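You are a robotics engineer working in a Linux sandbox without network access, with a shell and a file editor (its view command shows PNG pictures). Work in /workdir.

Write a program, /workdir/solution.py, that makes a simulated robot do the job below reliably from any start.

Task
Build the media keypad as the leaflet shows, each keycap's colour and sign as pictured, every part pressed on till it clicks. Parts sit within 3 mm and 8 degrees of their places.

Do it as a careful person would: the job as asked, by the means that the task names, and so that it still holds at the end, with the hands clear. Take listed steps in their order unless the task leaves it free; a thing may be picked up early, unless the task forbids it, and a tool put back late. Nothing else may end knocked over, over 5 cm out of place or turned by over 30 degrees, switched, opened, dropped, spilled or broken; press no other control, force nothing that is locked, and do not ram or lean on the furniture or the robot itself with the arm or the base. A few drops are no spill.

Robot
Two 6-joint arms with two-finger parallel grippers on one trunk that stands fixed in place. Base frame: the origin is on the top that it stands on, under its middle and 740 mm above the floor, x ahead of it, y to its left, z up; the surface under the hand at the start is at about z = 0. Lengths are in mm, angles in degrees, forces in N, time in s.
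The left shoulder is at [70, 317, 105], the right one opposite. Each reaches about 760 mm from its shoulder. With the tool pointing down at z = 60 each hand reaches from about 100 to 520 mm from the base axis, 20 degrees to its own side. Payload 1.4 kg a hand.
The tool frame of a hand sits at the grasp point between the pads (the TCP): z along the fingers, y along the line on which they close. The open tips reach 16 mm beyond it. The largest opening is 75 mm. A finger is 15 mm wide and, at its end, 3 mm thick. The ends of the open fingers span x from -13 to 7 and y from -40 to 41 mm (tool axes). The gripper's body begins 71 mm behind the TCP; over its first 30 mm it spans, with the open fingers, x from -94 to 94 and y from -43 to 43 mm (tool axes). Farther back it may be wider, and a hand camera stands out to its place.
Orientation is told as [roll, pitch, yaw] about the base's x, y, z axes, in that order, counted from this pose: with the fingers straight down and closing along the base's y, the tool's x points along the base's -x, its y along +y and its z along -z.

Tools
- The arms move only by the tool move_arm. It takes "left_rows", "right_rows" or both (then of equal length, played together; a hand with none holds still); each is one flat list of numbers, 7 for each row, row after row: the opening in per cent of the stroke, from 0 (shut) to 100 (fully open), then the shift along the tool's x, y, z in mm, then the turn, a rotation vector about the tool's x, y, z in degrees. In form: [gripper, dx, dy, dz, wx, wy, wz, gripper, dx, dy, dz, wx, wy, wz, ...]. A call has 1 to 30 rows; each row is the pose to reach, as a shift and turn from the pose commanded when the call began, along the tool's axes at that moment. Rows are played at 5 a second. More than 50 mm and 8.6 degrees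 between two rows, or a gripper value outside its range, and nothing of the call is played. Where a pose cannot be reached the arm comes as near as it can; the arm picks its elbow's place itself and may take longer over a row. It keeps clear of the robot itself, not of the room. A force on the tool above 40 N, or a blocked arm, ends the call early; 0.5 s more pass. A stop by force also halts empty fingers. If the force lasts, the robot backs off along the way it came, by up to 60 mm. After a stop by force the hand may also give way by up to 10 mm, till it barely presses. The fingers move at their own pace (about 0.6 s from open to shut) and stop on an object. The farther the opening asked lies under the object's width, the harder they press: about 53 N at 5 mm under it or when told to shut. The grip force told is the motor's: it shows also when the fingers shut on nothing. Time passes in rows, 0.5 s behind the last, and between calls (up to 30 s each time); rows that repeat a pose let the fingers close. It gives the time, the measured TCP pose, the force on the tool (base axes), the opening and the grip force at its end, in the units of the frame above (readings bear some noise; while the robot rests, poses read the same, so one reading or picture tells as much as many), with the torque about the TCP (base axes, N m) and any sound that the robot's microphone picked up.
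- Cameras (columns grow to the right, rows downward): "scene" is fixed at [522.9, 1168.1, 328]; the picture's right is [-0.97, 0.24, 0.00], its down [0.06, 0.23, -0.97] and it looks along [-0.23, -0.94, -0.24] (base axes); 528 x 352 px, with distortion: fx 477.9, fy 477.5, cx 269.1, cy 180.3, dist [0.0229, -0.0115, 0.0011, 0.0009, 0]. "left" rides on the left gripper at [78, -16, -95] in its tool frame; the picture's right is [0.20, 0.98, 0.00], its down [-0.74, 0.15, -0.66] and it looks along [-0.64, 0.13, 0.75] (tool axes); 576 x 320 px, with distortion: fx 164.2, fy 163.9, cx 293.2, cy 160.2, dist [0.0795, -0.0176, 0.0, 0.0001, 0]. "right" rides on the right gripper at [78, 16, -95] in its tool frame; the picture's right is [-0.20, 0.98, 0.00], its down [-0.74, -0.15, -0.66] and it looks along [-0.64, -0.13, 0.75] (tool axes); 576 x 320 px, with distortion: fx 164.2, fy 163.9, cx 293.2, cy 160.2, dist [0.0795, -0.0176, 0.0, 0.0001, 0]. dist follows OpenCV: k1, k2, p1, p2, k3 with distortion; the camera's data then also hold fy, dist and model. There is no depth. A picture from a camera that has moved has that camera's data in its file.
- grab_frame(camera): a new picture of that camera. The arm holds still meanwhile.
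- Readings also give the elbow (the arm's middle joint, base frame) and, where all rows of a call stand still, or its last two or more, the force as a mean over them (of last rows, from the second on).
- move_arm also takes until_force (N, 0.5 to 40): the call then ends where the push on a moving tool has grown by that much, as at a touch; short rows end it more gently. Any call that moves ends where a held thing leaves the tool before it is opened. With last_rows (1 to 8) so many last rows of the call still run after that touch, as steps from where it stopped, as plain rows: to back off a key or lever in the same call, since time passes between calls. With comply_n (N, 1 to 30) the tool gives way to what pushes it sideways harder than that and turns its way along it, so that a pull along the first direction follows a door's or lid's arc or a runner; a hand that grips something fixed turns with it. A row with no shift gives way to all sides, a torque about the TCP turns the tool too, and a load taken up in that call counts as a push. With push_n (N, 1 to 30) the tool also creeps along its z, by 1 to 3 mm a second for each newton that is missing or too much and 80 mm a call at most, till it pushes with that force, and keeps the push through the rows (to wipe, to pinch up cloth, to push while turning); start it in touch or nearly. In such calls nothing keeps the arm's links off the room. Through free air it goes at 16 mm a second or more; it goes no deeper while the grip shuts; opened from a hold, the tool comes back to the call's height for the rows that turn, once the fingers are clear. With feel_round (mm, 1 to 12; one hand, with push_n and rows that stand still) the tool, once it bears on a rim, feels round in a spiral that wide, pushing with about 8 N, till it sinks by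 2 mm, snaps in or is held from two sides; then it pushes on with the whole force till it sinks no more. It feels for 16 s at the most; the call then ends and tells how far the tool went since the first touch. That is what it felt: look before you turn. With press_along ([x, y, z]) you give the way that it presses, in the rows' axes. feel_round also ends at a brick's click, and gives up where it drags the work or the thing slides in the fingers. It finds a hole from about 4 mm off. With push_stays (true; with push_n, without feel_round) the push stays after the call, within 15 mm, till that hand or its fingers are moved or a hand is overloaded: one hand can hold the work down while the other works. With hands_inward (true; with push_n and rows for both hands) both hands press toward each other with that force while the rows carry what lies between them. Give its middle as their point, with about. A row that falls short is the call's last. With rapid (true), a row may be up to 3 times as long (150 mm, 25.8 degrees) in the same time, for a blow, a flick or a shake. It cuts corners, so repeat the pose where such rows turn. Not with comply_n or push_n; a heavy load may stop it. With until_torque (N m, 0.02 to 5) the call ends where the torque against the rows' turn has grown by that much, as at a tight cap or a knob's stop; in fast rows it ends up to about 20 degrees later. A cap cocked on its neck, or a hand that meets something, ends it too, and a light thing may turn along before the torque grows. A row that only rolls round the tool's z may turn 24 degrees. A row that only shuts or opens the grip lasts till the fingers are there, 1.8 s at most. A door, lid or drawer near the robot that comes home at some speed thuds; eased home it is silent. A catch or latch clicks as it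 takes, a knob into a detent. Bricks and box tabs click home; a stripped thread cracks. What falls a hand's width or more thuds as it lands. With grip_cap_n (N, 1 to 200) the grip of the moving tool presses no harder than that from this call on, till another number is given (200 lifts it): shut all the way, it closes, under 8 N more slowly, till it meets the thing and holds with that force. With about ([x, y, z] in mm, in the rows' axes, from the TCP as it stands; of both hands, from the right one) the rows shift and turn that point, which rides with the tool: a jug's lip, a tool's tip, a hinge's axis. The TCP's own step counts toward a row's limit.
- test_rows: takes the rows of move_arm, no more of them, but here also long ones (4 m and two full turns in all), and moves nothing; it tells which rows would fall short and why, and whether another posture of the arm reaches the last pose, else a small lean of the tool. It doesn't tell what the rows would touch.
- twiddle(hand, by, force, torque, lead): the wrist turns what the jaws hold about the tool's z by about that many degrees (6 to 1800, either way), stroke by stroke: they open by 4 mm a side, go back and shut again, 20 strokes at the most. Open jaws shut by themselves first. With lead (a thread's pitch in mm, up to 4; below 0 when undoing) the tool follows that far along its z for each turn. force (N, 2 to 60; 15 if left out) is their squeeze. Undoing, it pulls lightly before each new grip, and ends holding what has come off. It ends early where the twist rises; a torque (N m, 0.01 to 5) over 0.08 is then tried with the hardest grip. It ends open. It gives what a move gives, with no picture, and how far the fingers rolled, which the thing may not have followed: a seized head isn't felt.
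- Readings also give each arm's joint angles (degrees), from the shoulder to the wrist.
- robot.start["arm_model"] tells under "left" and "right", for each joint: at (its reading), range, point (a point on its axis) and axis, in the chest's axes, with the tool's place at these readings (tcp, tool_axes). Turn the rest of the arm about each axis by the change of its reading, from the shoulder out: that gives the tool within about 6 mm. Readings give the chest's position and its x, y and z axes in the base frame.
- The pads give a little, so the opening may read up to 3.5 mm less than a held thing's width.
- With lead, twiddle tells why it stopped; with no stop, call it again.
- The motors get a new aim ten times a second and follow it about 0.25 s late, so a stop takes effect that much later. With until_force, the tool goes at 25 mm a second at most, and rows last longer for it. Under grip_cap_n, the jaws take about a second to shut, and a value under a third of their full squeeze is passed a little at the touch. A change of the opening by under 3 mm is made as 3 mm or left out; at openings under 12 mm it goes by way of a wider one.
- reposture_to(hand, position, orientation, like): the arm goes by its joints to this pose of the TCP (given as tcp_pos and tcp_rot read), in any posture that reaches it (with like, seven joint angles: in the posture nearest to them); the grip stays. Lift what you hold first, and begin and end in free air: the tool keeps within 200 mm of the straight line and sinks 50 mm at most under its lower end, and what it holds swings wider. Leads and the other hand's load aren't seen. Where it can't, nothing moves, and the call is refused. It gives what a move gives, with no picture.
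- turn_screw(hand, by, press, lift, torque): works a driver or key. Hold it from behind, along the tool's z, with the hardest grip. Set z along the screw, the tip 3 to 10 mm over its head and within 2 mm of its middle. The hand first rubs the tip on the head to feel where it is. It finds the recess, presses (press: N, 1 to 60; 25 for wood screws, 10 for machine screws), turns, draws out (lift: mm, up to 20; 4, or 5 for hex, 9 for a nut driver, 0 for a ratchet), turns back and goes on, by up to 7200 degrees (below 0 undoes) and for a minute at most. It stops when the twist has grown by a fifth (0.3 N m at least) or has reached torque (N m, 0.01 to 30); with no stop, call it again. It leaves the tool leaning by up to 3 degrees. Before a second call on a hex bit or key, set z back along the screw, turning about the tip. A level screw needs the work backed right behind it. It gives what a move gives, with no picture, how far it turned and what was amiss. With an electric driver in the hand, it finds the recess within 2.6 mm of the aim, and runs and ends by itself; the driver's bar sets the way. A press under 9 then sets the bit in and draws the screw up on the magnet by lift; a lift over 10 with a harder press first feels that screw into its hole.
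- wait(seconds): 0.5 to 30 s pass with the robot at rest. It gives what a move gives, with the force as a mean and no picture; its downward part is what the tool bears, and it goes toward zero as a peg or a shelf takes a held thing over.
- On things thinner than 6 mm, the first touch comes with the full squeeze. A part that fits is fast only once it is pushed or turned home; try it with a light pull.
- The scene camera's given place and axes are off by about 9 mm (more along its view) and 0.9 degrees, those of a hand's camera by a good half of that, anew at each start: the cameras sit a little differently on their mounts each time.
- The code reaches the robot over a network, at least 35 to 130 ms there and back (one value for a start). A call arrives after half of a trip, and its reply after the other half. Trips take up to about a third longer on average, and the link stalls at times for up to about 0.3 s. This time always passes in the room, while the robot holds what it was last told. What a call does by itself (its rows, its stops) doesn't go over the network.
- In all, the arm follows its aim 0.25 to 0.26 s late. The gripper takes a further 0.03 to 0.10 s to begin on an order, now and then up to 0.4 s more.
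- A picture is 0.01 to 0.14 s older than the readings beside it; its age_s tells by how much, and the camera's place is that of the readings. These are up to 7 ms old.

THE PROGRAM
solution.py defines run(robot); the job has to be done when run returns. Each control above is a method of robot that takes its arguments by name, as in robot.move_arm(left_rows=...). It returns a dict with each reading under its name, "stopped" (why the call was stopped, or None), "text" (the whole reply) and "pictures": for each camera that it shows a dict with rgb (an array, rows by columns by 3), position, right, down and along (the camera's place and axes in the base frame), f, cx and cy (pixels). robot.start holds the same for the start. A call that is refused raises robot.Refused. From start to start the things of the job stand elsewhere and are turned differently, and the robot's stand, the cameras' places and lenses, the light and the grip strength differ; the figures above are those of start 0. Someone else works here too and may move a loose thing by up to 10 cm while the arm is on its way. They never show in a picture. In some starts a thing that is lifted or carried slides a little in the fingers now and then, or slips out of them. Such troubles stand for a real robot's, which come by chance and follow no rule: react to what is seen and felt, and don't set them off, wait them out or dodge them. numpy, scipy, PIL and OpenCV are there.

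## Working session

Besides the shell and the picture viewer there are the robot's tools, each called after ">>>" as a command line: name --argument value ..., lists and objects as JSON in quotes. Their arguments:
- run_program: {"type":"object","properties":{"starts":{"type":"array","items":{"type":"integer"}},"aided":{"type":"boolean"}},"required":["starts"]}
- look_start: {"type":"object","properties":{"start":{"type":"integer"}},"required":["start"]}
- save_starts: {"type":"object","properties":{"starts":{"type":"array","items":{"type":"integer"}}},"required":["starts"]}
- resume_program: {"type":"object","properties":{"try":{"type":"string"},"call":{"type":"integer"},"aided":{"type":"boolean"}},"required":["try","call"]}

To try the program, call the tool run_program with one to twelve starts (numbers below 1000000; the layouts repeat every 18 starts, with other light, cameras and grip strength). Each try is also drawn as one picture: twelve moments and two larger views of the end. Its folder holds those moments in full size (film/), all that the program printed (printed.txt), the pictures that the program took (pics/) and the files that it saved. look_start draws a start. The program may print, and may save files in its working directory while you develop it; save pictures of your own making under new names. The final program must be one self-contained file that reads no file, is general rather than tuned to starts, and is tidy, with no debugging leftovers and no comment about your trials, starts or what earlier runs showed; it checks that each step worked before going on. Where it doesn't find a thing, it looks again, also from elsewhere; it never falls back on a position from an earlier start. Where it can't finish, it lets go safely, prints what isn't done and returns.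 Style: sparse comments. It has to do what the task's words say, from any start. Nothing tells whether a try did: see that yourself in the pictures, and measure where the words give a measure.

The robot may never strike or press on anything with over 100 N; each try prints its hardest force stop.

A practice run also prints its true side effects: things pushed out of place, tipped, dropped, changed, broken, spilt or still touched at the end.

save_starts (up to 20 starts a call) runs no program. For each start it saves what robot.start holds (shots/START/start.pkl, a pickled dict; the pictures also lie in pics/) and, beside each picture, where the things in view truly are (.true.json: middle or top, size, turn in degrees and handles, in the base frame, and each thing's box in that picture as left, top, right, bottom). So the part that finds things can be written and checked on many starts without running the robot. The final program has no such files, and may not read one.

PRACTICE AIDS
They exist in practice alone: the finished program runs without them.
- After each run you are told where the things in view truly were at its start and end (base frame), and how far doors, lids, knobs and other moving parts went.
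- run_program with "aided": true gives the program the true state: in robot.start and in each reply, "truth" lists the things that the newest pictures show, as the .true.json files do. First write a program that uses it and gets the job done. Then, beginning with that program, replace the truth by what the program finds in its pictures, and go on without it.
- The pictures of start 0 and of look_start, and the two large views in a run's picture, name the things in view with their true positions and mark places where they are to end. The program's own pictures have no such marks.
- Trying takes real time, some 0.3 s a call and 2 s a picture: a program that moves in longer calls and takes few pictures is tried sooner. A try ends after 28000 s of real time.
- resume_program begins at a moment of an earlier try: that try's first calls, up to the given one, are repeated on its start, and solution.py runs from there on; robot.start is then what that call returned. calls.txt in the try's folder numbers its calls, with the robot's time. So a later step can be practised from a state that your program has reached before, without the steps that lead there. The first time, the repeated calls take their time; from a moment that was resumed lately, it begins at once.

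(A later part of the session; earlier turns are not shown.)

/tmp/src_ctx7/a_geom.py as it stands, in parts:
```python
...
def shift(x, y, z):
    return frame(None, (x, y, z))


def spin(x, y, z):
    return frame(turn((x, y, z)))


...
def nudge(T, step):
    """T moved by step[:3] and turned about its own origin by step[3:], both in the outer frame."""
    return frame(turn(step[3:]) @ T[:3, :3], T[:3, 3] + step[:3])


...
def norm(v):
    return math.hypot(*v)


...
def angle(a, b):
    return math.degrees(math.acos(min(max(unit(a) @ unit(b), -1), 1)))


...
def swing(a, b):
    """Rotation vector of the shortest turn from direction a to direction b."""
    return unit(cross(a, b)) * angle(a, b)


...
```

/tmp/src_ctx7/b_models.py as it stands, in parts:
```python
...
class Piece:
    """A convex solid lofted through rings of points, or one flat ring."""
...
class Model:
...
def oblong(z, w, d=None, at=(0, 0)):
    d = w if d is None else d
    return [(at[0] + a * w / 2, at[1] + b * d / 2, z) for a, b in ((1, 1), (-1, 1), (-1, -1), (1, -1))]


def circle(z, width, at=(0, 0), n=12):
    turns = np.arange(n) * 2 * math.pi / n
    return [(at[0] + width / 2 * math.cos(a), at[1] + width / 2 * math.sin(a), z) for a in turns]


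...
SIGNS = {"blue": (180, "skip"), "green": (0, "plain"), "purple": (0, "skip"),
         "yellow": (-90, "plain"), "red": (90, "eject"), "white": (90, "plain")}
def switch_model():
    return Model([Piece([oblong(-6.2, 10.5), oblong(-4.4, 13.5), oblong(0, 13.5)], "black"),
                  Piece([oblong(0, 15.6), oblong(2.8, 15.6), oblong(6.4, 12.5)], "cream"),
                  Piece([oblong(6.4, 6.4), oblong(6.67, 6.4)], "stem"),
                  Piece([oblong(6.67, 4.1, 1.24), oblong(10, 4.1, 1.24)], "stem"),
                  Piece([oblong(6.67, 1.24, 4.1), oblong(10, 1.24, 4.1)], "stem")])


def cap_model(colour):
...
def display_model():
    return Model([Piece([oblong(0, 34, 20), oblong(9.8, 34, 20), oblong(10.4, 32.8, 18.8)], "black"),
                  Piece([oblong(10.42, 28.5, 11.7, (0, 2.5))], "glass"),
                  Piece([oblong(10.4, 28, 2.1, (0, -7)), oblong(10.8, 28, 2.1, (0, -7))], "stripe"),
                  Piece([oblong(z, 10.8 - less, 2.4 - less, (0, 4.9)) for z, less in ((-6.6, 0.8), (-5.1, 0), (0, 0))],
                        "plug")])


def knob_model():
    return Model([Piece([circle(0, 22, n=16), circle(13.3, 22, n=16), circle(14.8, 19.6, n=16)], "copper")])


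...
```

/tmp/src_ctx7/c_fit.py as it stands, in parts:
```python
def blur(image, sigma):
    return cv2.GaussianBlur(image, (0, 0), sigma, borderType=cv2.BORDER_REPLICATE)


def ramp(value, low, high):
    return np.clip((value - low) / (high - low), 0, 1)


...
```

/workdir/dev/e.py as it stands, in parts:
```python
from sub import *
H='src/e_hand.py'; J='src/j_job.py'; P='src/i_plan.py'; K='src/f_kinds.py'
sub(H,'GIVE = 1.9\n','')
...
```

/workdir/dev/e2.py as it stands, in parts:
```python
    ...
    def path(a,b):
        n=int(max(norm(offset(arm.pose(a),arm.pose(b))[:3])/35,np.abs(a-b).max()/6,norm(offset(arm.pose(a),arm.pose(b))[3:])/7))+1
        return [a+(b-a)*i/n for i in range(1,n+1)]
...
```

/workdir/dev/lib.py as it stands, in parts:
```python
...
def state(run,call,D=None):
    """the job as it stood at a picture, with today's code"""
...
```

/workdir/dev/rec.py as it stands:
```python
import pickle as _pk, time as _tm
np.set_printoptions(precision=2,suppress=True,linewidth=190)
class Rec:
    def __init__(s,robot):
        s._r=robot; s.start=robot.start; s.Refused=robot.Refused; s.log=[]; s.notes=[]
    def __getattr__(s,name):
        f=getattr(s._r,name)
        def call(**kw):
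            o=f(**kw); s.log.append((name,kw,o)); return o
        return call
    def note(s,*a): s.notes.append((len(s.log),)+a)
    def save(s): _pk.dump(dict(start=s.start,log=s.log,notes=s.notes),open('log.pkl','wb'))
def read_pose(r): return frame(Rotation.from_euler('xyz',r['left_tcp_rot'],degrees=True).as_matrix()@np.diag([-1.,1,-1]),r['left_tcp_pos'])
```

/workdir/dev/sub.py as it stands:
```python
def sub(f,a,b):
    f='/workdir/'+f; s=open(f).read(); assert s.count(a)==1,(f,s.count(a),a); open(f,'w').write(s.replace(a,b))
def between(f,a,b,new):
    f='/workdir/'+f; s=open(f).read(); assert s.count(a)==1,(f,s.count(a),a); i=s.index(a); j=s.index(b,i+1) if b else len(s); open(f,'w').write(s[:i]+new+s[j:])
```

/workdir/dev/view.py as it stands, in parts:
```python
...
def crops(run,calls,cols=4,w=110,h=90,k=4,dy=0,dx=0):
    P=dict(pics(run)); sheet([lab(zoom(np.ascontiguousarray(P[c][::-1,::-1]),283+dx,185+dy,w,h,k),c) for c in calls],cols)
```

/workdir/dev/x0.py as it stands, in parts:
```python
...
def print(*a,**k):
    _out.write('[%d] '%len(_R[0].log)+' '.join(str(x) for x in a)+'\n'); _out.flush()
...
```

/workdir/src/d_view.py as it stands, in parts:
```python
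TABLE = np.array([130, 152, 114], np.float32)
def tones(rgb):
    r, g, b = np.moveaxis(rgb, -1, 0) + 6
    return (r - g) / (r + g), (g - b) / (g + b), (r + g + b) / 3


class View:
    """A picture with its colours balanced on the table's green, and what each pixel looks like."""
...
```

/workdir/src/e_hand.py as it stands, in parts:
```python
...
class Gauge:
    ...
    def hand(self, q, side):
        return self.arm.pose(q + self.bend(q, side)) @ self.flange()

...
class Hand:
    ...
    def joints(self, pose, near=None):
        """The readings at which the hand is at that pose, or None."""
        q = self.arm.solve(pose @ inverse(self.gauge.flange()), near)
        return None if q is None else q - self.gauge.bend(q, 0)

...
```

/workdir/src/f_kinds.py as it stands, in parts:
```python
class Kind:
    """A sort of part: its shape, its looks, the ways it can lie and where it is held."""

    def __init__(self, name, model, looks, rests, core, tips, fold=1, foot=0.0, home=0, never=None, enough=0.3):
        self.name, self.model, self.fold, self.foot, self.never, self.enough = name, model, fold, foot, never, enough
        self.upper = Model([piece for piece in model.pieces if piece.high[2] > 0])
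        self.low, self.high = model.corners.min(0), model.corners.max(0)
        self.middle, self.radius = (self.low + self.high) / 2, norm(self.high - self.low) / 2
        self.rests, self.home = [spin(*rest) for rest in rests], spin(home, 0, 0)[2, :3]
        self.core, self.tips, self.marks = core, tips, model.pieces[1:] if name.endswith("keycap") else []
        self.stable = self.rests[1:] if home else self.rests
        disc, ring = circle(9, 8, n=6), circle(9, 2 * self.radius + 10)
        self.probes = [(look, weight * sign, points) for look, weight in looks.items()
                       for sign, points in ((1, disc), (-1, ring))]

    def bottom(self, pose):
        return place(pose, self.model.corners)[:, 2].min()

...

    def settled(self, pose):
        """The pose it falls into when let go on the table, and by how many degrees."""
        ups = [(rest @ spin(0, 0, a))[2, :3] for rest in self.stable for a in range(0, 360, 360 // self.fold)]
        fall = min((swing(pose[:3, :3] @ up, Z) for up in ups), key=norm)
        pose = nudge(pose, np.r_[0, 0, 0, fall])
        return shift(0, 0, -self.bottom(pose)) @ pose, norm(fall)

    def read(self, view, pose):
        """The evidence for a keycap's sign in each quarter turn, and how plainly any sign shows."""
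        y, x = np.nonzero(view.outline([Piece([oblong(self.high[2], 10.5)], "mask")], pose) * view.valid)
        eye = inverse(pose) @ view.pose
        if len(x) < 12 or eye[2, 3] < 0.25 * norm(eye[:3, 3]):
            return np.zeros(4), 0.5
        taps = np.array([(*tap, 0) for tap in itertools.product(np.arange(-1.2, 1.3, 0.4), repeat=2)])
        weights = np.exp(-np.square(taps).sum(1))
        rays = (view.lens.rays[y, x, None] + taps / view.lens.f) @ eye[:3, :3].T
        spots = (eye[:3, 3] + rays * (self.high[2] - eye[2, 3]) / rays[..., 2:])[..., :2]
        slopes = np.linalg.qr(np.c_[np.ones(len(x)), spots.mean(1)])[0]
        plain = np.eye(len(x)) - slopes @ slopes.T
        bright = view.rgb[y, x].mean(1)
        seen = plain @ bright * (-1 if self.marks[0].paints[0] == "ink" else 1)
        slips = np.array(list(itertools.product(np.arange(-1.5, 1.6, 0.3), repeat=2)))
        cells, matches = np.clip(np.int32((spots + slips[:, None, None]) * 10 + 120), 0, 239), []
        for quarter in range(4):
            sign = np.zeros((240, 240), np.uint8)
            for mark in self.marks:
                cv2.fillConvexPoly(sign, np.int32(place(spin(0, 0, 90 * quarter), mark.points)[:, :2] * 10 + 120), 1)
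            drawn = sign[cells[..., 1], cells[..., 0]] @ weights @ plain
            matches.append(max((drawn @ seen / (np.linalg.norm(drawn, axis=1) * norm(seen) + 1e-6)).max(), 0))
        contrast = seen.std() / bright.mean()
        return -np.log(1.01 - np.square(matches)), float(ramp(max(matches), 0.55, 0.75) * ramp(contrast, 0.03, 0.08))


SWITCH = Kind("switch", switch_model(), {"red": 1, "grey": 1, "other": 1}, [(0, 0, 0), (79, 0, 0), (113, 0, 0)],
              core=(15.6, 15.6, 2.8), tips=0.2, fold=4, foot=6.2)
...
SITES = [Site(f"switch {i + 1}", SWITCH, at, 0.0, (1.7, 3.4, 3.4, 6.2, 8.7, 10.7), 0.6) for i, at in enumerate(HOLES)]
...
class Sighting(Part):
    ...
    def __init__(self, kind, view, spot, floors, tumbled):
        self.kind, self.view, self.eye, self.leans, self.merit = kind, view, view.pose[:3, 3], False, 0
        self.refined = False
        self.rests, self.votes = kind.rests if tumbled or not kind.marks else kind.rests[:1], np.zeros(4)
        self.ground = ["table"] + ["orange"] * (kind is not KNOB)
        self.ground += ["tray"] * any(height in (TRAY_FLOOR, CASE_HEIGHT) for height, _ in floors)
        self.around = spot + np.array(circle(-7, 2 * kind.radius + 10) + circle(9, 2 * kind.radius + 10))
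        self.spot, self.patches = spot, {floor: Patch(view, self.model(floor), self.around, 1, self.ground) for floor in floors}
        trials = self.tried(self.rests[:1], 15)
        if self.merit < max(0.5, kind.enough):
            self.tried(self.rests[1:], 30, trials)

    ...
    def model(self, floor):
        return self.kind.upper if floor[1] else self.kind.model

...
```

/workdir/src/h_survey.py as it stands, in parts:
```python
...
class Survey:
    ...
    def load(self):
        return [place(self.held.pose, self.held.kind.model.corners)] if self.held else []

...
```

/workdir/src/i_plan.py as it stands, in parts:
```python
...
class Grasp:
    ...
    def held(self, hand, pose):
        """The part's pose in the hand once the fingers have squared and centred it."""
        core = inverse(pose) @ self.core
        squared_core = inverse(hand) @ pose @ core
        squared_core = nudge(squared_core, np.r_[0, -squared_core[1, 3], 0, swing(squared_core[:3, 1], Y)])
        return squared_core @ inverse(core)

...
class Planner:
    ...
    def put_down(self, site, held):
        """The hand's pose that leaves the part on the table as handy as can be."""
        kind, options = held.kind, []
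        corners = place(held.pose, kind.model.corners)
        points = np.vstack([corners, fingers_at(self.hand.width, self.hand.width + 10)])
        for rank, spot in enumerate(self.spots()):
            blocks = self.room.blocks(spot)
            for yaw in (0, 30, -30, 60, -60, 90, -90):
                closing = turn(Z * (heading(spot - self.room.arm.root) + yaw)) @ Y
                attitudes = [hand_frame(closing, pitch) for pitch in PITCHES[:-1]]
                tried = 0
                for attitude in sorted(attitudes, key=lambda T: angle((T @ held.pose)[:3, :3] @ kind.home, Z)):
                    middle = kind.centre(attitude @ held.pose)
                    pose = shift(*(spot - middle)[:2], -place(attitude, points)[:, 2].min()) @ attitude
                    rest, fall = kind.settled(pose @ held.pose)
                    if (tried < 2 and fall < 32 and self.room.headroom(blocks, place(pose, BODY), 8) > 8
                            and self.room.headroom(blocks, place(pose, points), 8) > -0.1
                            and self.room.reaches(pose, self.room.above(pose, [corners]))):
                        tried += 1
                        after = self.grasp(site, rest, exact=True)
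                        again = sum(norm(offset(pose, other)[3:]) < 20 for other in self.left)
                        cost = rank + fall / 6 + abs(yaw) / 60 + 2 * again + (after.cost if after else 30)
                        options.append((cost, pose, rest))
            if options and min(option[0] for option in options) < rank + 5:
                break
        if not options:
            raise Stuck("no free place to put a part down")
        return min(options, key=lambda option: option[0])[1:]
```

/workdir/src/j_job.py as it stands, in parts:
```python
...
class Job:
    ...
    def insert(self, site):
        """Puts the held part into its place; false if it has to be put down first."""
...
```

View /workdir/dev/v.png

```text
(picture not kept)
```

```bash
cd /workdir && cat src/d_view.py
```

```text
TABLE = np.array([130, 152, 114], np.float32)


def tones(rgb):
    r, g, b = np.moveaxis(rgb, -1, 0) + 6
    return (r - g) / (r + g), (g - b) / (g + b), (r + g + b) / 3


class View:
    """A picture with its colours balanced on the table's green, and what each pixel looks like."""

    def __init__(self, picture, lens=None, balance=None):
        self.lens, self.light = lens or Lens(picture), 1.0
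        self.pose = frame(squared(np.c_[picture["right"], picture["down"], picture["along"]]), picture["position"])
        self.rgb = picture["rgb"].astype(np.float32)
        soft = blur(self.rgb, 1.0)
        r, g, b = soft.transpose(2, 0, 1)
        green = (g > r * 0.99) & (g > b * 1.12) & (g < r * 1.5) & (g > 45)
        if balance is None:
            balance = TABLE / np.median(soft[green], 0) if green.any() else np.ones(3, np.float32)
        elif green.mean() > 0.12:
            balance = 0.8 * balance + 0.2 * TABLE / np.median(soft[green], 0)
        self.balance = balance
        self.rgb *= balance
        self.valid = np.ones(self.lens.shape, np.float32)
        warm, yellowish, bright = tones(blur(self.rgb, 0.6))
        table = ramp(-warm, 0.005, 0.045) * ramp(yellowish, 0.03, 0.08) * ramp(warm, -0.17, -0.12)
        orange = ramp(warm, 0.18, 0.26) * ramp(yellowish, 0.1, 0.2)
        grey = ramp(-abs(warm - 0.02), -0.1, -0.06) * ramp(-abs(yellowish - 0.06), -0.14, -0.08) * (1 - table)
        high = cv2.morphologyEx(bright, cv2.MORPH_CLOSE, np.ones((25, 25), np.uint8))
        usual = cv2.medianBlur(np.clip(bright, 0, 255).astype(np.uint8), 61)
        white = grey * ramp(bright / usual, 1.1, 1.3)
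        self.looks = {"table": table * ramp(bright, 30, 45), "orange": orange * ramp(bright, 30, 45), "white": white,
                      "grey": grey * ramp(bright, 55, 85), "tray": (grey - white) * ramp(bright, 40, 60),
                      "paper": grey * ramp(bright, 130, 230), "dark": ramp(1 - bright / high, 0.15, 0.55),
                      "black": ramp(-bright, -110, -80) * (1 - orange) * (1 - table)}
        for name in ("blue", "green", "purple", "yellow", "red"):
            own = tones(np.array(PAINT[name], np.float32))
            self.looks[name] = ramp(-np.hypot(warm - own[0], yellowish - own[1]), -0.26, -0.14) * ramp(bright, 30, 45)
        self.looks["copper"] = ramp(warm, 0.1, 0.15) * ramp(yellowish, 0.18, 0.26)
        self.looks["other"] = np.maximum(1 - table - orange, 0)

    def pixels(self, points):
        return self.lens.project(place(inverse(self.pose), points))

    def beneath(self, pixel, height):
        """The point at that height which a pixel shows."""
        ray = self.pose[:3, :3] @ cv2.getRectSubPix(self.lens.rays, (1, 1), tuple(map(float, pixel)))[0, 0]
        return self.pose[:3, 3] + ray * (height - self.pose[2, 3]) / min(ray[2], -0.05)

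    def shows(self, points):
        """The share of the points that are in the picture and not behind the fingers."""
        return float(self.sample(self.valid, np.array(points)[None]).mean())

    def sample(self, image, points):
        """The image's values at a grid of points; zero outside the picture."""
        uv = self.pixels(points).astype(np.float32)
        return cv2.remap(image, uv[..., 0], uv[..., 1], cv2.INTER_LINEAR)

    def outline(self, pieces, pose):
        """Marks the pixels that the pieces cover."""
        mask = np.zeros(self.lens.shape, np.uint8)
        for piece in pieces:
            a, b = piece.points[piece.edges.T]
            uv = self.pixels(place(pose, np.vstack([a, (a + b) / 2])))
            cv2.fillConvexPoly(mask, cv2.convexHull(np.clip(uv * 16, -3e4, 3e4).astype(np.int32)), 1, shift=4)
        return mask

    def hide(self, pieces, pose, margin=0):
        self.valid = self.valid * (1 - cv2.dilate(self.outline(pieces, pose), np.ones((2 * margin + 1,) * 2, np.uint8)))

    def discount(self, area, holes):
        """Takes what has the usual hue of a metal area, and the dark of its holes, for bare ground."""
        warm, yellowish, bright = tones(blur(self.rgb, 0.6))
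        metal = area * self.valid * self.looks["grey"] > 0.8
        if metal.sum() > 200:
            apart = np.hypot(warm - np.median(warm[metal]), yellowish - np.median(yellowish[metal]))
            bare = np.maximum(area * ramp(-apart, -0.04, -0.02) * ramp(bright, 45, 65),
                              holes * ramp(-bright, -110, -80) * ramp(-warm, -0.1, -0.04))
            self.looks = dict(self.looks, tray=np.where(area, bare, self.looks["tray"]),
                              **{look: self.looks[look] * (1 - bare) for look in ("other", "grey", "black")})


def border(z, w, d, count=6):
    corners = np.array(oblong(z, w, d))
    return np.vstack([np.linspace(a, b, count, endpoint=False) for a, b in zip(corners, np.roll(corners, 1, 0))])


def search(views, probes, centre, radius, cell, yaws):
    """The places on the table where probes (look, weight, points) fit the views, best first, with scores up to 1."""
    pad = int(max(np.linalg.norm(np.array(points)[:, :2], axis=1).max() for _, _, points in probes) / cell) + 2
    half = int(radius / cell)
    steps = np.arange(-half - pad, half + pad + 1) * cell
    x, y = np.meshgrid(centre[0] + steps, centre[1] + steps, indexing="ij")
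    maps, seen, taps = {}, {}, []
    for look, weight, points in probes:
        for point in points:
            z = round(point[2])
            if (look, z) not in maps:
                grid = np.dstack([x, y, np.full_like(x, z)])
                if z not in seen:
                    seen[z] = sum(v.sample(v.valid, grid) for v in views)
                total = sum(v.sample((2 * v.looks[look] - 1) * v.valid, grid) for v in views)
                maps[look, z] = blur(total / np.maximum(seen[z], 1), 0.5), np.minimum(seen[z], 1)
            taps.append((*maps[look, z], weight / len(points), point))
    size, spots = 2 * half + 1, np.array([tap[3] for tap in taps])
    scores, whole = np.zeros((len(yaws), size, size), np.float32), sum(abs(weight) for _, weight, _ in probes)
    for score, yaw in zip(scores, yaws):
        shown = np.zeros_like(score)
        for (image, mask, weight, _), (i, j, _) in zip(taps, np.round(place(spin(0, 0, yaw), spots) / cell).astype(int) + pad):
            score += weight * image[i:i + size, j:j + size]
            shown += abs(weight) * mask[i:i + size, j:j + size]
        score /= 0.25 * whole + 0.75 * np.maximum(shown, 0.3 * whole)
    near = int(14 / cell)
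    while True:
        k, i, j = np.unravel_index(scores.argmax(), scores.shape)
        yield float(scores[k, i, j]), shift(x[i + pad, 0], y[0, j + pad], 0) @ spin(0, 0, yaws[k])
        scores[:, max(i - near, 0):i + near + 1, max(j - near, 0):j + near + 1] = -1
```

```bash
cd /workdir/dev && cat > t69.py <<'E'
from lib import *
import glob
for d in sorted(glob.glob('/workdir/runs/0[123]*')):
    run=d.split('/')[-1]
    if int(run[:3])<16 or not os.path.exists(d+'/log.pkl') or int(run[:3]) in (18,19,20,21,22): continue
    try: D=V.load(run)
    except Exception: continue
    P=[o['pictures']['left'] for n,k,o in D['log'] if n=='grab_frame' and 'left' in o['pictures']][:8]
    bal=None; out=[]; lens=None
    for p in P:
        v=View(p,lens,bal); bal=v.balance; lens=v.lens
        w,y,b=tones(blur(v.rgb,1.0)); m=cv2.erode(np.uint8((w>0.13)&(y>0.2)&(y<0.55)&(b>60)),np.ones((9,9),np.uint8))>0
        if m.sum()>3000: out.append((m.sum(),np.median(p['rgb'][m],0),np.percentile(w[m],[10,50,90]),np.percentile(y[m],[10,50,90]),(p['rgb'][m][:,0]>248).mean()))
    o=max(out,key=lambda o:o[0]) if out else None
    print(run,'table',(TABLE/bal).round(0),o and o[1:])
E
python t69.py | sed 's/array//g;s/, dtype=float32//g' | cut -c1-170; sed -n 1,30p ../src/b_models.py | grep -n -A12 PAINT
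```

```text
016_start2 table [120. 144. 107.] (([210., 112.,  48.]), ([0.28, 0.3 , 0.32]), ([0.32, 0.37, 0.41]), np.float64(0.0))
016_start9 table [111. 134. 100.] (([182.,  97.,  41.]), ([0.29, 0.31, 0.32]), ([0.31, 0.38, 0.42]), np.float64(0.0))
017_start19 table [109. 127.  96.] (([197., 100.,  44.]), ([0.3 , 0.31, 0.32]), ([0.32, 0.37, 0.41]), np.float64(0.0))
017_start25 table [134. 166. 126.] (([228., 132.,  58.]), ([0.27, 0.28, 0.3 ]), ([0.33, 0.37, 0.4 ]), np.float64(0.0))
017_start28 table [160. 184. 135.] (([254., 144.,  63.]), ([0.2 , 0.26, 0.3 ]), ([0.29, 0.36, 0.4 ]), np.float64(0.8411044898330529))
017_start35 table [133. 156. 116.] (([220., 115.,  50.]), ([0.28, 0.3 , 0.31]), ([0.32, 0.37, 0.41]), np.float64(0.0))
017_start40 table [123. 140. 103.] (([212., 111.,  50.]), ([0.27, 0.29, 0.3 ]), ([0.31, 0.34, 0.4 ]), np.float64(0.0))
017_start44 table [149. 170. 130.] (([249., 135.,  60.]), ([0.24, 0.27, 0.3 ]), ([0.3 , 0.37, 0.41]), np.float64(0.5433900389424062))
017_start52 table [153. 177. 139.] (([235., 125.,  53.]), ([0.26, 0.29, 0.3 ]), ([0.32, 0.39, 0.42]), np.float64(0.18392092928469533))
017_start60 table [138. 160. 123.] (([211., 110.,  49.]), ([0.25, 0.3 , 0.31]), ([0.28, 0.36, 0.41]), np.float64(0.13487236771337555))
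023_start108 table [156. 177. 132.] (([253., 131.,  56.]), ([0.24, 0.29, 0.31]), ([0.33, 0.37, 0.41]), np.float64(0.7271959459459459))
023_start111 table [129. 148. 110.] (([209., 106.,  45.]), ([0.28, 0.3 , 0.31]), ([0.33, 0.37, 0.4 ]), np.float64(0.0))
023_start113 table [125. 141. 103.] (([224., 114.,  51.]), ([0.28, 0.3 , 0.31]), ([0.31, 0.33, 0.38]), np.float64(0.0))
023_start120 table [126. 152. 121.] (([205., 112.,  48.]), ([0.27, 0.29, 0.3 ]), ([0.35, 0.39, 0.42]), np.float64(0.0))
024_start127 table [132. 156. 118.] (([212., 118.,  53.]), ([0.27, 0.28, 0.29]), ([0.32, 0.34, 0.39]), np.float64(0.0))
024_start128 table [122. 138. 100.] (([183.,  90.,  36.]), ([0.3 , 0.31, 0.32]), ([0.32, 0.37, 0.41]), np.float64(0.0))
024_start130 table [ 99. 116.  84.] (([177.,  89.,  35.]), ([0.31, 0.32, 0.33]), ([0.35, 0.39, 0.44]), np.float64(0.0))
024_start133 table [128. 152. 114.] (([206., 115.,  53.]), ([0.26, 0.28, 0.29]), ([0.32, 0.34, 0.39]), np.float64(0.0))
024_start135 table [126. 145. 105.] (([195., 100.,  42.]), ([0.28, 0.3 , 0.31]), ([0.32, 0.36, 0.41]), np.float64(0.0))
024_start136 table [130. 144. 106.] (([209., 102.,  42.]), ([0.29, 0.31, 0.32]), ([0.34, 0.38, 0.41]), np.float64(0.0))
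024_start140 table [143. 144. 103.] (([228., 101.,  40.]), ([0.28, 0.3 , 0.31]), ([0.33, 0.38, 0.42]), np.float64(0.1483779851065651))
024_start143 table [141. 163. 126.] (([243., 138.,  66.]), ([0.24, 0.26, 0.28]), ([0.29, 0.33, 0.37]), np.float64(0.16667569177451672))
028_start130 table [ 99. 116.  84.] (([170.,  89.,  40.]), ([0.29, 0.3 , 0.31]), ([0.31, 0.34, 0.39]), np.float64(0.0))
029_start145 table [147. 165. 125.] (([254., 141.,  65.]), ([0.22, 0.26, 0.29]), ([0.31, 0.34, 0.37]), np.float64(0.6986844476482249))
029_start146 table [150. 176. 131.] (([253., 133.,  57.]), ([0.26, 0.3 , 0.31]), ([0.32, 0.36, 0.4 ]), np.float64(0.6405337152764691))
029_start148 table [108. 127.  91.] (([182.,  92.,  36.]), ([0.3 , 0.32, 0.33]), ([0.33, 0.38, 0.42]), np.float64(0.0))
029_start151 table [207. 247. 195.] None
030_start147 table [141. 161. 125.] (([204., 105.,  46.]), ([0.26, 0.3 , 0.31]), ([0.32, 0.38, 0.41]), np.float64(0.0))
030_start149 table [187. 212. 156.] (([255., 173.,  72.]), ([0.14, 0.17, 0.24]), ([0.34, 0.37, 0.39]), np.float64(0.9856326813224857))
030_start150 table [141. 165. 132.] (([221., 119.,  55.]), ([0.26, 0.29, 0.3 ]), ([0.32, 0.36, 0.4 ]), np.float64(0.00636712576202303))
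030_start151 table [197. 238. 186.] (([255., 188.,  89.]), ([0.14, 0.16, 0.22]), ([0.33, 0.35, 0.38]), np.float64(0.9775328172332548))
030_start155 table [125. 144. 106.] (([210., 110.,  50.]), ([0.29, 0.3 , 0.31]), ([0.3 , 0.33, 0.37]), np.float64(0.0))
030_start157 table [116. 139. 107.] (([205., 108.,  48.]), ([0.29, 0.31, 0.32]), ([0.31, 0.37, 0.41]), np.float64(0.0))
030_start158 table [120. 144. 106.] (([194., 102.,  44.]), ([0.29, 0.31, 0.32]), ([0.32, 0.36, 0.41]), np.float64(0.0))
030_start160 table [129. 149. 111.] (([213., 109.,  45.]), ([0.28, 0.31, 0.32]), ([0.32, 0.38, 0.41]), np.float64(0.0))
2:PAINT = {
3-    "cream": (205, 190, 155), "black": (40, 36, 31), "stem": (165, 35, 28), "glass": (35, 34, 48),
4-    "stripe": (215, 115, 45), "plug": (150, 135, 105), "copper": (185, 92, 22), "blue": (62, 94, 150),
5-    "green": (52, 118, 58), "purple": (112, 70, 128), "yellow": (205, 160, 34), "red": (165, 44, 36),
6-    "white": (205, 186, 160), "ink": (45, 40, 35), "chalk": (225, 205, 180),
7-}
8-
9-
10-class Piece:
11-    """A convex solid lofted through rings of points, or one flat ring."""
12-
13-    def __init__(self, rings, paint, top=None):
14-        rings = np.asarray(rings, float)
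```

```bash
cd /workdir && sed -n 28,221p src/c_fit.py
```

```text
            xy += goal - self.distort(xy)
        self.rays = np.dstack([xy, np.ones(self.shape)]).astype(np.float32)
        self.reach = 1.1 * float(np.linalg.norm(xy, axis=2).max())

    def distort(self, xy):
        k1, k2, p1, p2, k3 = self.dist
        x, y = xy[..., 0], xy[..., 1]
        r = x * x + y * y
        gain = 1 + r * (k1 + r * (k2 + r * k3))
        return np.stack([x * gain + 2 * p1 * x * y + p2 * (r + 2 * x * x),
                         y * gain + 2 * p2 * x * y + p1 * (r + 2 * y * y)], -1)

    def project(self, points):
        xy = points[..., :2] / np.maximum(points[..., 2:], 1.0)
        beyond = np.maximum(np.linalg.norm(xy, axis=-1, keepdims=True) / self.reach, 1)
        return self.distort(xy / beyond) * beyond * self.focal + self.centre


class Patch:
    """The part of a picture in which a model is compared with what is seen."""

    def __init__(self, view, model, around, scale, ground):
        self.view, self.model, self.scale = view, model, scale
        uv, margin = view.pixels(around), 5 + 4 * scale
        size = np.array(view.lens.shape[::-1])
        self.origin = np.clip(np.floor(uv.min(0)) - margin, 0, size - 8 * scale).astype(int)
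        end = np.clip(np.ceil(uv.max(0)) + margin, self.origin + 8 * scale, size).astype(int)
        self.size = (end - self.origin) // scale
        self.rgb, self.rays = self.cut(view.rgb), self.cut(view.lens.rays)
        self.valid = self.cut(view.valid) > 0.99
        self.bare, self.suited = np.minimum(sum(self.cut(view.looks[look]) for look in ground), 1), {}
        self.ground = self.valid & (self.bare > 0.8)
        if self.ground.mean() < 0.15:
            self.ground = self.valid
        self.sigma = math.hypot(PSF / scale, 0.5) if scale > 1 else PSF
        if scale > 1:
            self.rgb = blur(self.rgb, 0.5)

    def cut(self, image):
        (x, y), (w, h), k = self.origin, self.size, self.scale
        part = np.ascontiguousarray(image[y:y + h * k, x:x + w * k], np.float32)
        return cv2.resize(part, (int(w), int(h)), interpolation=cv2.INTER_AREA) if k > 1 else part

    def draw(self, pose):
        """Each region's share of each pixel, and the inverse depth."""
        model, lens = self.model, self.view.lens
        T = inverse(self.view.pose) @ pose
        eye = inverse(T)[:3, 3]
        clear = np.ones(self.size[::-1], np.float32)
        depth = np.zeros_like(clear)
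        shares = {}
        for piece in sorted(model.pieces, key=lambda p: p.distance(eye)):
            gaps = piece.normals @ eye - piece.levels
            front = np.flatnonzero(gaps > 0.05)
            points = place(T, piece.points)
            uv = (lens.project(points) - self.origin + 0.5) / self.scale - 0.5
            x0, y0 = np.maximum(np.floor(uv.min(0)).astype(int) - 2, 0)
            x1, y1 = np.minimum(np.ceil(uv.max(0)).astype(int) + 3, self.size)
            if x1 <= x0 or y1 <= y0 or not len(front) or points[:, 2].max() < 5:
                continue
            box = np.s_[y0:y1, x0:x1]
            rays = self.rays[box].reshape(-1, 3).T
            edges = np.flatnonzero(gaps[piece.owner] > 0.05)
            planes = cross(points[piece.edges[edges, 1]], points[piece.edges[edges, 0]])
            planes *= lens.f / self.scale / (np.linalg.norm(planes[:, :2], axis=1, keepdims=True) + 1e-9)
            outside = np.clip(0.5 - planes.astype(np.float32) @ rays, 0, 1)
            cover = np.maximum(1 - (piece.owner[edges] == front[:, None]).astype(np.float32) @ outside, 0)
            total = cover.sum(0)
            cover *= clear[box].ravel() / np.maximum(total, 1)
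            slopes = (-(piece.normals[front] @ T[:3, :3].T) / gaps[front, None]).astype(np.float32)
            near, far = 1 / np.maximum([points[:, 2].min(), points[:, 2].max()], 20)
            depth[box] += (np.clip(slopes @ rays, far, near) * cover).sum(0).reshape(y1 - y0, -1)
            clear[box] *= 1 - np.minimum(total, 1).reshape(y1 - y0, -1)
            for face, part in zip(front, cover):
                region = piece.regions[face]
                if region not in shares:
                    shares[region] = np.zeros_like(clear)
                shares[region][box] += part.reshape(y1 - y0, -1)
        return shares, clear, depth

    def compare(self, pose):
        """The misfit of each pixel, its weight, the synthetic picture and the inverse depth."""
        shares, clear, depth = self.draw(pose)
        clear = blur(clear, self.sigma)
        shares = {region: blur(share, self.sigma) for region, share in shares.items()}
        weight = self.valid.astype(np.float32)
        for region in [r for r in shares if r[0] == "mask"]:
            weight *= shares.pop(region) < 0.03
        drawn = clear[..., None] * local_colour(self.rgb, weight * self.ground * (clear > 0.93), 2.0)
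        for region in [r for r in shares if r[1] is None]:
            share = shares.pop(region)
            drawn += share[..., None] * local_colour(self.rgb, weight * (share > 0.9), 1.5)
        strain, self.colours = 0.0, {}
        inside = (clear < 0.99) & (weight > 0)
        if shares and inside.any():
            names = list(shares)
            stack = np.stack([shares[name] for name in names], -1)
            colours, strain = paint(names, stack[inside], (self.rgb - drawn)[inside], self.view.light, self.scale)
            drawn += stack @ colours
            self.colours = dict(zip(names, colours))
        self.inside, self.strain = inside, strain
        return self.rgb - drawn, weight, drawn, blur(depth, 1.5) / (blur(1 - clear, 1.3) + 1e-6), clear

    def suits(self, name):
        """For each pixel: 1 where it has a material's colour, less where another, -1 where it is ground."""
        if name not in self.suited:
            colour = np.array(PAINT[name], np.float32)
            shade = np.clip(self.rgb @ colour / (colour @ colour), 0.45, 1.5)[..., None]
            apart = np.linalg.norm(self.rgb - shade * colour, axis=2) / (np.linalg.norm(self.rgb, axis=2) + 50)
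            alike = ramp(-apart, -0.3, -0.1)
            doubtful = alike * {"stripe": 1, "white": 0.7}.get(name, 0)
            self.suited[name] = ((1 - self.bare) * (1.1 * alike - 0.1) + self.bare * (doubtful - 1)) * self.valid
        return self.suited[name]

    def slide(self, pose, reach):
        """The best match of the model's colours within some pixels, and the shift that gives it."""
        shares = {}
        for (name, _), share in self.draw(pose)[0].items():
            shares[name] = shares.get(name, 0) + share
        scores = np.zeros((2 * reach + 1,) * 2)
        for name, share in shares.items():
            x, y, w, h = cv2.boundingRect(np.uint8(share > 0.01))
            if w:
                suits = cv2.copyMakeBorder(self.suits(name), *[reach] * 4, cv2.BORDER_CONSTANT)
                scores += cv2.matchTemplate(suits[y:y + h + 2 * reach, x:x + w + 2 * reach], share[y:y + h, x:x + w], cv2.TM_CCORR)
        return scores.max(), (np.array(np.unravel_index(scores.argmax(), scores.shape)[::-1]) - reach) * self.scale

    def merit(self, pose):
        """How well the model's colours suit, less what stands out around it."""
        covered = 1 - self.draw(pose)[1]
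        rim = (blur(covered, 3.0) > 0.03) & (blur(covered, 1.0) < 0.03) & self.valid
        return self.slide(pose, 0)[0] / ((covered * (0.3 + 0.7 * self.valid)).sum() + 5) - (1 - self.bare)[rim].sum() / (rim.sum() + 1)

    def equations(self, pose, soft):
        misfit, weight, drawn, depth, clear = self.compare(pose)
        error = (misfit ** 2).sum(2) / soft ** 2
        self.cost = float((weight * np.log1p(np.minimum(error, 8))).sum() + self.strain / soft ** 2)
        self.area = float(self.inside.sum())
        self.misfit = math.sqrt(float(np.minimum(error, 8)[self.inside].sum()) / max(self.area, 1)) * soft
        gu, gv = (cv2.Sobel(drawn, cv2.CV_32F, a, 1 - a, ksize=1, scale=0.5) for a in (1, 0))
        use = (clear < 0.98) & (weight > 0) & ((gu ** 2 + gv ** 2).sum(2) > 4)
        rays, near = self.rays[use], np.clip(depth[use], 1e-3, 0.05)[:, None]
        R, p = self.view.pose[:3, :3], self.view.pose[:3, 3]
        arm = (rays / near) @ R.T + p - pose[:3, 3]
        rates = []
        for axis in (0, 1):
            pull = (R[:, axis] - rays[:, axis:axis + 1] * R[:, 2]) * near * self.view.lens.f / self.scale
            rates.append(np.hstack([pull, np.radians(cross(arm, pull))]))
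        J = -(gu[use][..., None] * rates[0][:, None] + gv[use][..., None] * rates[1][:, None])
        w = (1 / (1 + error[use]) / NOISE ** 2)[:, None, None]
        J, weighted = J.reshape(-1, 6), (J * w).reshape(-1, 6)
        return weighted.T @ J, weighted.T @ misfit[use].ravel()


def paint(regions, shares, seen, light, scale):
    """Face colours that explain the pixels best while staying near their materials' colours."""
    n = len(regions)
    base = np.array([PAINT[name] for name, _ in regions], float) * light
    same = np.array([[a[0] == b[0] for b in regions] for a in regions], float)
    shade = np.einsum("ia,jb->iajb", base, base) * (0.35 ** 2 * same + 0.25 ** 2 * np.eye(n))[:, None, :, None]
    tint = 0.1 * np.linalg.norm(base, axis=1) / 2 + 6
    spread = shade.reshape(3 * n, 3 * n) + np.kron(np.outer(tint, tint) * (same + 0.3 * np.eye(n)), np.eye(3))
    stiffness = np.linalg.inv(spread) * (2 * NOISE / scale) ** 2
    gram = (shares.T @ shares).astype(float)
    change = np.linalg.solve(np.kron(gram, np.eye(3)) + stiffness, (shares.T @ seen - gram @ base).ravel())
    return (base + change.reshape(n, 3)).astype(np.float32), float(change @ stiffness @ change)


class Fit:
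    """The pose of a model that matches one or more views best, near a guess."""

    def __init__(self, model, views, guess, slack, plan=((2, 4), (1, 8)), prior=None, around=None, ground=()):
        self.pose = guess
        prior = guess if prior is None else prior
        slack = np.repeat(slack, 3) if len(slack) == 2 else np.asarray(slack)
        stiffness = np.diag(1.0 / slack ** 2) if slack.ndim == 1 else slack
        for scale, rounds in plan:
            points = place(self.pose, model.corners) if around is None else around
            patches = [Patch(view, model, points, scale, ground) for view in views]
            for left in range(rounds, -1, -1):
                parts = [patch.equations(self.pose, 50 if scale > 1 else 30) for patch in patches]
                self.information = sum(part[0] for part in parts)
                pull = sum(part[1] for part in parts) + stiffness @ offset(prior, self.pose)
                step = np.linalg.solve(self.information + stiffness + 0.03 * np.eye(6), pull)
                if not left or max(norm(step[:3]), norm(step[3:]) * model.radius / 57) < 0.03 * scale ** 2:
                    break
                self.pose = nudge(self.pose, step * min(1.3, 4 * scale / norm(step[:3]), 12 / norm(step[3:])))
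        self.patches = patches
        self.cost = sum(patch.cost for patch in patches)
        self.area = sum(patch.area for patch in patches)
        self.misfit = max(patch.misfit for patch in patches)
        self.doubt = np.sqrt(np.diag(np.linalg.inv(self.information + 1e-4 * np.eye(6))))
```

```bash
cd /workdir/dev && grep -n -A16 "def cap_model" ../src/b_models.py; grep -n -A6 "def knob_model" ../src/b_models.py; python -c "
import view as V
V.crops('030_start157',[568,573,591,594,596],5,100,100,3,20)"
```

```text
81:def cap_model(colour):
82-    direction, sign = SIGNS[colour]
83-    width, length, at, bar = {"plain": (7.7, 6.0, 0, None), "skip": (7.05, 4.4, -0.37, (1.65, 3.0)),
84-                              "eject": (7.5, 4.7, 1.87, (1.84, -2.34))}[sign]
85-    rings = [[(at + length / 2, 0, 0), (at - length / 2, width / 2, 0), (at - length / 2, -width / 2, 0)]]
86-    rings += [oblong(0, bar[0], width, (bar[1], 0))] if bar else []
87-    ink = "ink" if colour in ("white", "yellow") else "chalk"
88-    marks = [Piece([place(shift(0, 0, 9.92) @ spin(0, 0, direction), ring)], ink) for ring in rings]
89-    return Model([Piece([oblong(0, 18), oblong(4.4, 18), oblong(9.9, 15.05)], colour)] + marks)
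90-
91-
92-def display_model():
93-    return Model([Piece([oblong(0, 34, 20), oblong(9.8, 34, 20), oblong(10.4, 32.8, 18.8)], "black"),
94-                  Piece([oblong(10.42, 28.5, 11.7, (0, 2.5))], "glass"),
95-                  Piece([oblong(10.4, 28, 2.1, (0, -7)), oblong(10.8, 28, 2.1, (0, -7))], "stripe"),
96-                  Piece([oblong(z, 10.8 - less, 2.4 - less, (0, 4.9)) for z, less in ((-6.6, 0.8), (-5.1, 0), (0, 0))],
97-                        "plug")])
100:def knob_model():
101-    return Model([Piece([circle(0, 22, n=16), circle(13.3, 22, n=16), circle(14.8, 19.6, n=16)], "copper")])
102-
103-
104-def case_model(extra=()):
105-    """The plate's openings only: its glossy rim shows no steady edge."""
106-    pieces = [Piece([oblong(-1, 140, 100)], "mask"), Piece([oblong(-0.5, 116, 66, (0, 3))], "plate"),
```

View /workdir/dev/v.png

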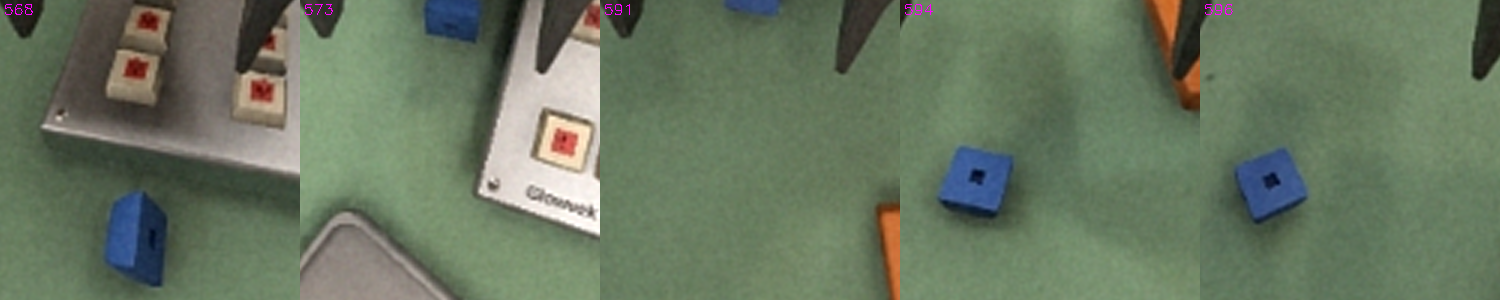

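```bash
cd /workdir && cat dev/sub.py; sed -n 10,62p src/b_models.py; python - <<'E'
import pickle
LAY=pickle.load(open('dev/layouts.pkl','rb'))
for i in range(18): print(i,[(o[0][:4],)+tuple(round(x) for x in o[1:]) for o in LAY[i] if o[0] in('display','knob','copper knob','volume knob') or 'knob' in o[0] or 'disp' in o[0]])
E
```

```text
def sub(f,a,b):
    f='/workdir/'+f; s=open(f).read(); assert s.count(a)==1,(f,s.count(a),a); open(f,'w').write(s.replace(a,b))
def between(f,a,b,new):
    f='/workdir/'+f; s=open(f).read(); assert s.count(a)==1,(f,s.count(a),a); i=s.index(a); j=s.index(b,i+1) if b else len(s); open(f,'w').write(s[:i]+new+s[j:])
class Piece:
    """A convex solid lofted through rings of points, or one flat ring."""

    def __init__(self, rings, paint, top=None):
        rings = np.asarray(rings, float)
        count, n = rings.shape[:2]
        self.points = rings.reshape(-1, 3)
        faces = [list(range((count - 1) * n, count * n))]
        faces += [[k * n + i, k * n + (i + 1) % n, k * n + n + (i + 1) % n, k * n + n + i]
                  for k in range(count - 1) for i in range(n)]
        if count > 1:
            faces.append(list(range(n - 1, -1, -1)))
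        self.edges = np.array([(a, b) for face in faces for a, b in zip(face, face[1:] + face[:1])])
        self.owner = np.repeat(np.arange(len(faces)), [len(face) for face in faces])
        self.paints = [top or paint] + [paint] * (len(faces) - 1)
        self.settle()

    def settle(self):
        self.normals = np.zeros((len(self.paints), 3))
        np.add.at(self.normals, self.owner, cross(*self.points[self.edges.T]))
        self.normals /= np.linalg.norm(self.normals, axis=1, keepdims=True)
        first = self.edges[np.searchsorted(self.owner, np.arange(len(self.paints))), 0]
        self.levels = (self.normals * self.points[first]).sum(1)
        self.low, self.high = self.points.min(0), self.points.max(0)
        self.regions = [(name, tuple(np.round(normal * 2))) if name in PAINT else (name, None)
                        for name, normal in zip(self.paints, self.normals)]

    def moved(self, T):
        other = object.__new__(Piece)
        other.points, other.edges, other.owner, other.paints = place(T, self.points), self.edges, self.owner, self.paints
        other.settle()
        return other

    def distance(self, eye):
        gap = np.maximum(np.maximum(self.low - eye, eye - self.high), 0)
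        return round(gap[2], 3), gap[0] ** 2 + gap[1] ** 2


class Model:
    def __init__(self, pieces):
        self.pieces = pieces
        self.corners = np.vstack([p.points for p in pieces if p.paints[0] != "mask"])
        self.radius = float(np.linalg.norm(self.corners, axis=1).max())


def oblong(z, w, d=None, at=(0, 0)):
    d = w if d is None else d
    return [(at[0] + a * w / 2, at[1] + b * d / 2, z) for a, b in ((1, 1), (-1, 1), (-1, -1), (1, -1))]


def circle(z, width, at=(0, 0), n=12):
    turns = np.arange(n) * 2 * math.pi / n
    return [(at[0] + width / 2 * math.cos(a), at[1] + width / 2 * math.sin(a), z) for a in turns]
0 [('disp', 374, 455, 10, 66, 90), ('copp', 112, 76, 12, -128, 0)]
1 [('disp', 406, 448, 10, 93, 90), ('copp', 166, 102, 12, -119, 0)]
2 [('disp', 425, 495, 6, 136, 25), ('copp', 102, 98, 12, -139, 0)]
3 [('disp', 533, 529, 14, 32, 0), ('copp', 82, 100, 12, -130, 0)]
4 [('disp', 429, 501, 10, -72, 24), ('copp', 167, 143, 12, -129, 0)]
5 [('disp', 430, 373, 6, 166, 25)]
6 [('disp', 510, 589, 10, 55, 90), ('copp', 87, 112, 12, -145, 0)]
7 [('disp', 381, 437, 10, 178, 24), ('copp', 106, 100, 12, -147, 0)]
8 [('disp', 487, 359, 6, 72, 25), ('copp', 111, 89, 12, -138, 0)]
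9 [('disp', 500, 497, 14, -121, 0), ('copp', 163, 124, 12, -129, 0)]
10 [('disp', 579, 544, 9, 72, 22), ('copp', 132, 86, 12, -130, 0)]
11 [('disp', 402, 456, 6, -60, 25), ('copp', 138, 141, 12, -131, 0)]
12 [('disp', 449, 500, 11, -11, 28)]
13 [('disp', 420, 370, 6, -120, 25), ('copp', 84, 110, 12, -136, 0)]
14 [('disp', 568, 634, 6, 131, 25), ('copp', 124, 136, 12, -132, 0)]
15 [('disp', 373, 448, 6, -83, 25), ('copp', 99, 82, 12, -130, 0)]
16 [('disp', 444, 416, 14, -135, 0), ('copp', 102, 107, 12, -131, 0)]
17 [('disp', 449, 421, 9, -125, 23), ('copp', 126, 121, 12, -133, 0)]
```

```bash
cd /workdir && cp -r src /tmp/src_ctx9_start && cat > /tmp/e1.py <<'E'
import sys; sys.path.insert(0,'/workdir/dev')
from sub import *
sub('src/d_view.py','''        self.rgb *= balance
''','''        self.rgb *= balance
        # In glaring light, orange loses the red that the camera cannot record.
        burnt = ramp(picture["rgb"][..., 0] / 255, 0.94, 0.99) * ramp(-abs(tones(self.rgb)[1] - 0.36), -0.14, -0.09)
        self.rgb[..., 0] += burnt * np.maximum(1.8 * self.rgb[..., 1] - self.rgb[..., 0], 0)
''')
sub('src/b_models.py','''    return Model([Piece([oblong(0, 18), oblong(4.4, 18), oblong(9.9, 15.05)], colour)] + marks)''',
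'''    socket = Piece([oblong(-0.02, 4.2)[::-1]], "ink")
    return Model([Piece([oblong(0, 18), oblong(4.4, 18), oblong(9.9, 15.05)], colour), socket] + marks)''')
sub('src/b_models.py','''circle(14.8, 19.6, n=16)], "copper")])''','''circle(14.8, 19.6, n=16)], "copper"),
                  Piece([circle(-0.02, 7)[::-1]], "ink")])''')
between('src/f_kinds.py','''    """A sort of part: its shape''','        disc, ring =','''    """A sort of part. Its rests are (roll, pitch, how far off it still falls into that rest), the upright one first."""

    def __init__(self, name, model, looks, rests, core, tips, fold=1, foot=0.0, home=0, never=None, enough=0.3):
        self.name, self.model, self.fold, self.foot, self.never, self.enough = name, model, fold, foot, never, enough
        self.upper = Model([piece for piece in model.pieces if piece.high[2] > 0])
        self.low, self.high = model.corners.min(0), model.corners.max(0)
        self.middle, self.radius = (self.low + self.high) / 2, norm(self.high - self.low) / 2
        self.rests, self.home = [spin(roll, pitch, 0) for roll, pitch, _ in rests], spin(home, 0, 0)[2, :3]
        self.basins = [((spin(roll, pitch, 0) @ spin(0, 0, a))[2, :3], span)
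                       for roll, pitch, span in rests for a in range(0, 360, 360 // fold) if span]
        self.core, self.tips, self.marks = core, tips, model.pieces[2:] if name.endswith("keycap") else []
''')
between('src/f_kinds.py','    def settled(self, pose):','    def read(self','''    def settled(self, pose):
        """The pose it falls into when let go on the table, and a doubt that is under 1 where that is sure."""
        doubt, up = min(((angle(pose[2, :3], up) / span, up) for up, span in self.basins), key=lambda basin: basin[0])
        pose = nudge(pose, np.r_[0, 0, 0, swing(pose[:3, :3] @ up, Z)])
        return shift(0, 0, -self.bottom(pose)) @ pose, doubt

''')
between('src/f_kinds.py','SWITCH = Kind(','KINDS = ','''SWITCH = Kind("switch", switch_model(), {"red": 1, "grey": 1, "other": 1}, [(0, 0, 32), (79, 0, 14), (113, 0, 14)],
              core=(15.6, 15.6, 2.8), tips=0.2, fold=4, foot=6.2)
CAPS = [Kind(colour + " keycap", cap_model(colour), {colour: 1},
             [(0, 0, 48), (108, 0, 12), (-108, 0, 12), (0, 108, 12), (0, -108, 12), (180, 0, 30)],
             core=(18, 18, 4.4), tips=2.0, never="red" if colour == "white" else None, enough=0.25)
        for colour in SIGNS]
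DISPLAY = Kind("display", display_model(), {"black": 1, "other": 0.5},
               [(0, 0, 0), (24, 0, 43), (90, 0, 20), (-90, 0, 20), (-59, 0, 0), (180, 0, 25), (0, 90, 12), (0, -90, 12)],
               core=(34, 20, 9.8), tips=3.0, foot=6.6, home=15, enough=0.25)
KNOB = Kind("knob", knob_model(), {"copper": 1}, [(0, 0, 45), (90, 0, 18), (180, 0, 30)],
            core=(22, 22, 13.3), tips=4.0, fold=24, enough=0.62)
''')
sub('src/f_kinds.py','kind.rests if tumbled or not kind.marks else','kind.rests if tumbled or kind.foot else')
sub('src/i_plan.py','''                    rest, fall = kind.settled(pose @ held.pose)
                    if (tried < 2 and fall < 32 and''','''                    rest, doubt = kind.settled(pose @ held.pose)
                    if (tried < 2 and doubt < 1 and''')
sub('src/i_plan.py','rank + fall / 6 +','rank + 5 * doubt +')
E
python /tmp/e1.py; cat > dev/t70.py <<'E'
from lib import *
for run,call,si in (('030_start150',566,12),('030_start150',592,12),('030_start157',581,6)):
    D=V.load(run); cs=[n[0] for n in D['notes'] if n[1]=='state']; call=min(cs,key=lambda c:abs(c-call))
    J,v=state(run,call,D); S=J.survey; S.green[:]=0; S.green[14:150,0:130]=1
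    S.hand.clears=lambda p: True
    t=time.time(); pose,rest=J.planner.put_down(SITES[si],S.held)
    print(run,call,'at',rest[:2,3],'hand tilt',angle(pose[:3,2],-Z),'part up now',(v.hand@S.held.pose)[2,:3],'released',(pose@S.held.pose)[2,:3],'rest',rest[2,:3],'q',S.hand.joints(pose),time.time()-t)
E
cd dev; python t70.py
```

```text
Traceback (most recent call last):
  File "/workdir/dev/t70.py", line 6, in <module>
    t=time.time(); pose,rest=J.planner.put_down(SITES[si],S.held)
                             ~~~~~~~~~~~~~~~~~~^^^^^^^^^^^^^^^^^^
  File "<string>", line 152, in put_down
AttributeError: 'NoneType' object has no attribute 'kind'
```

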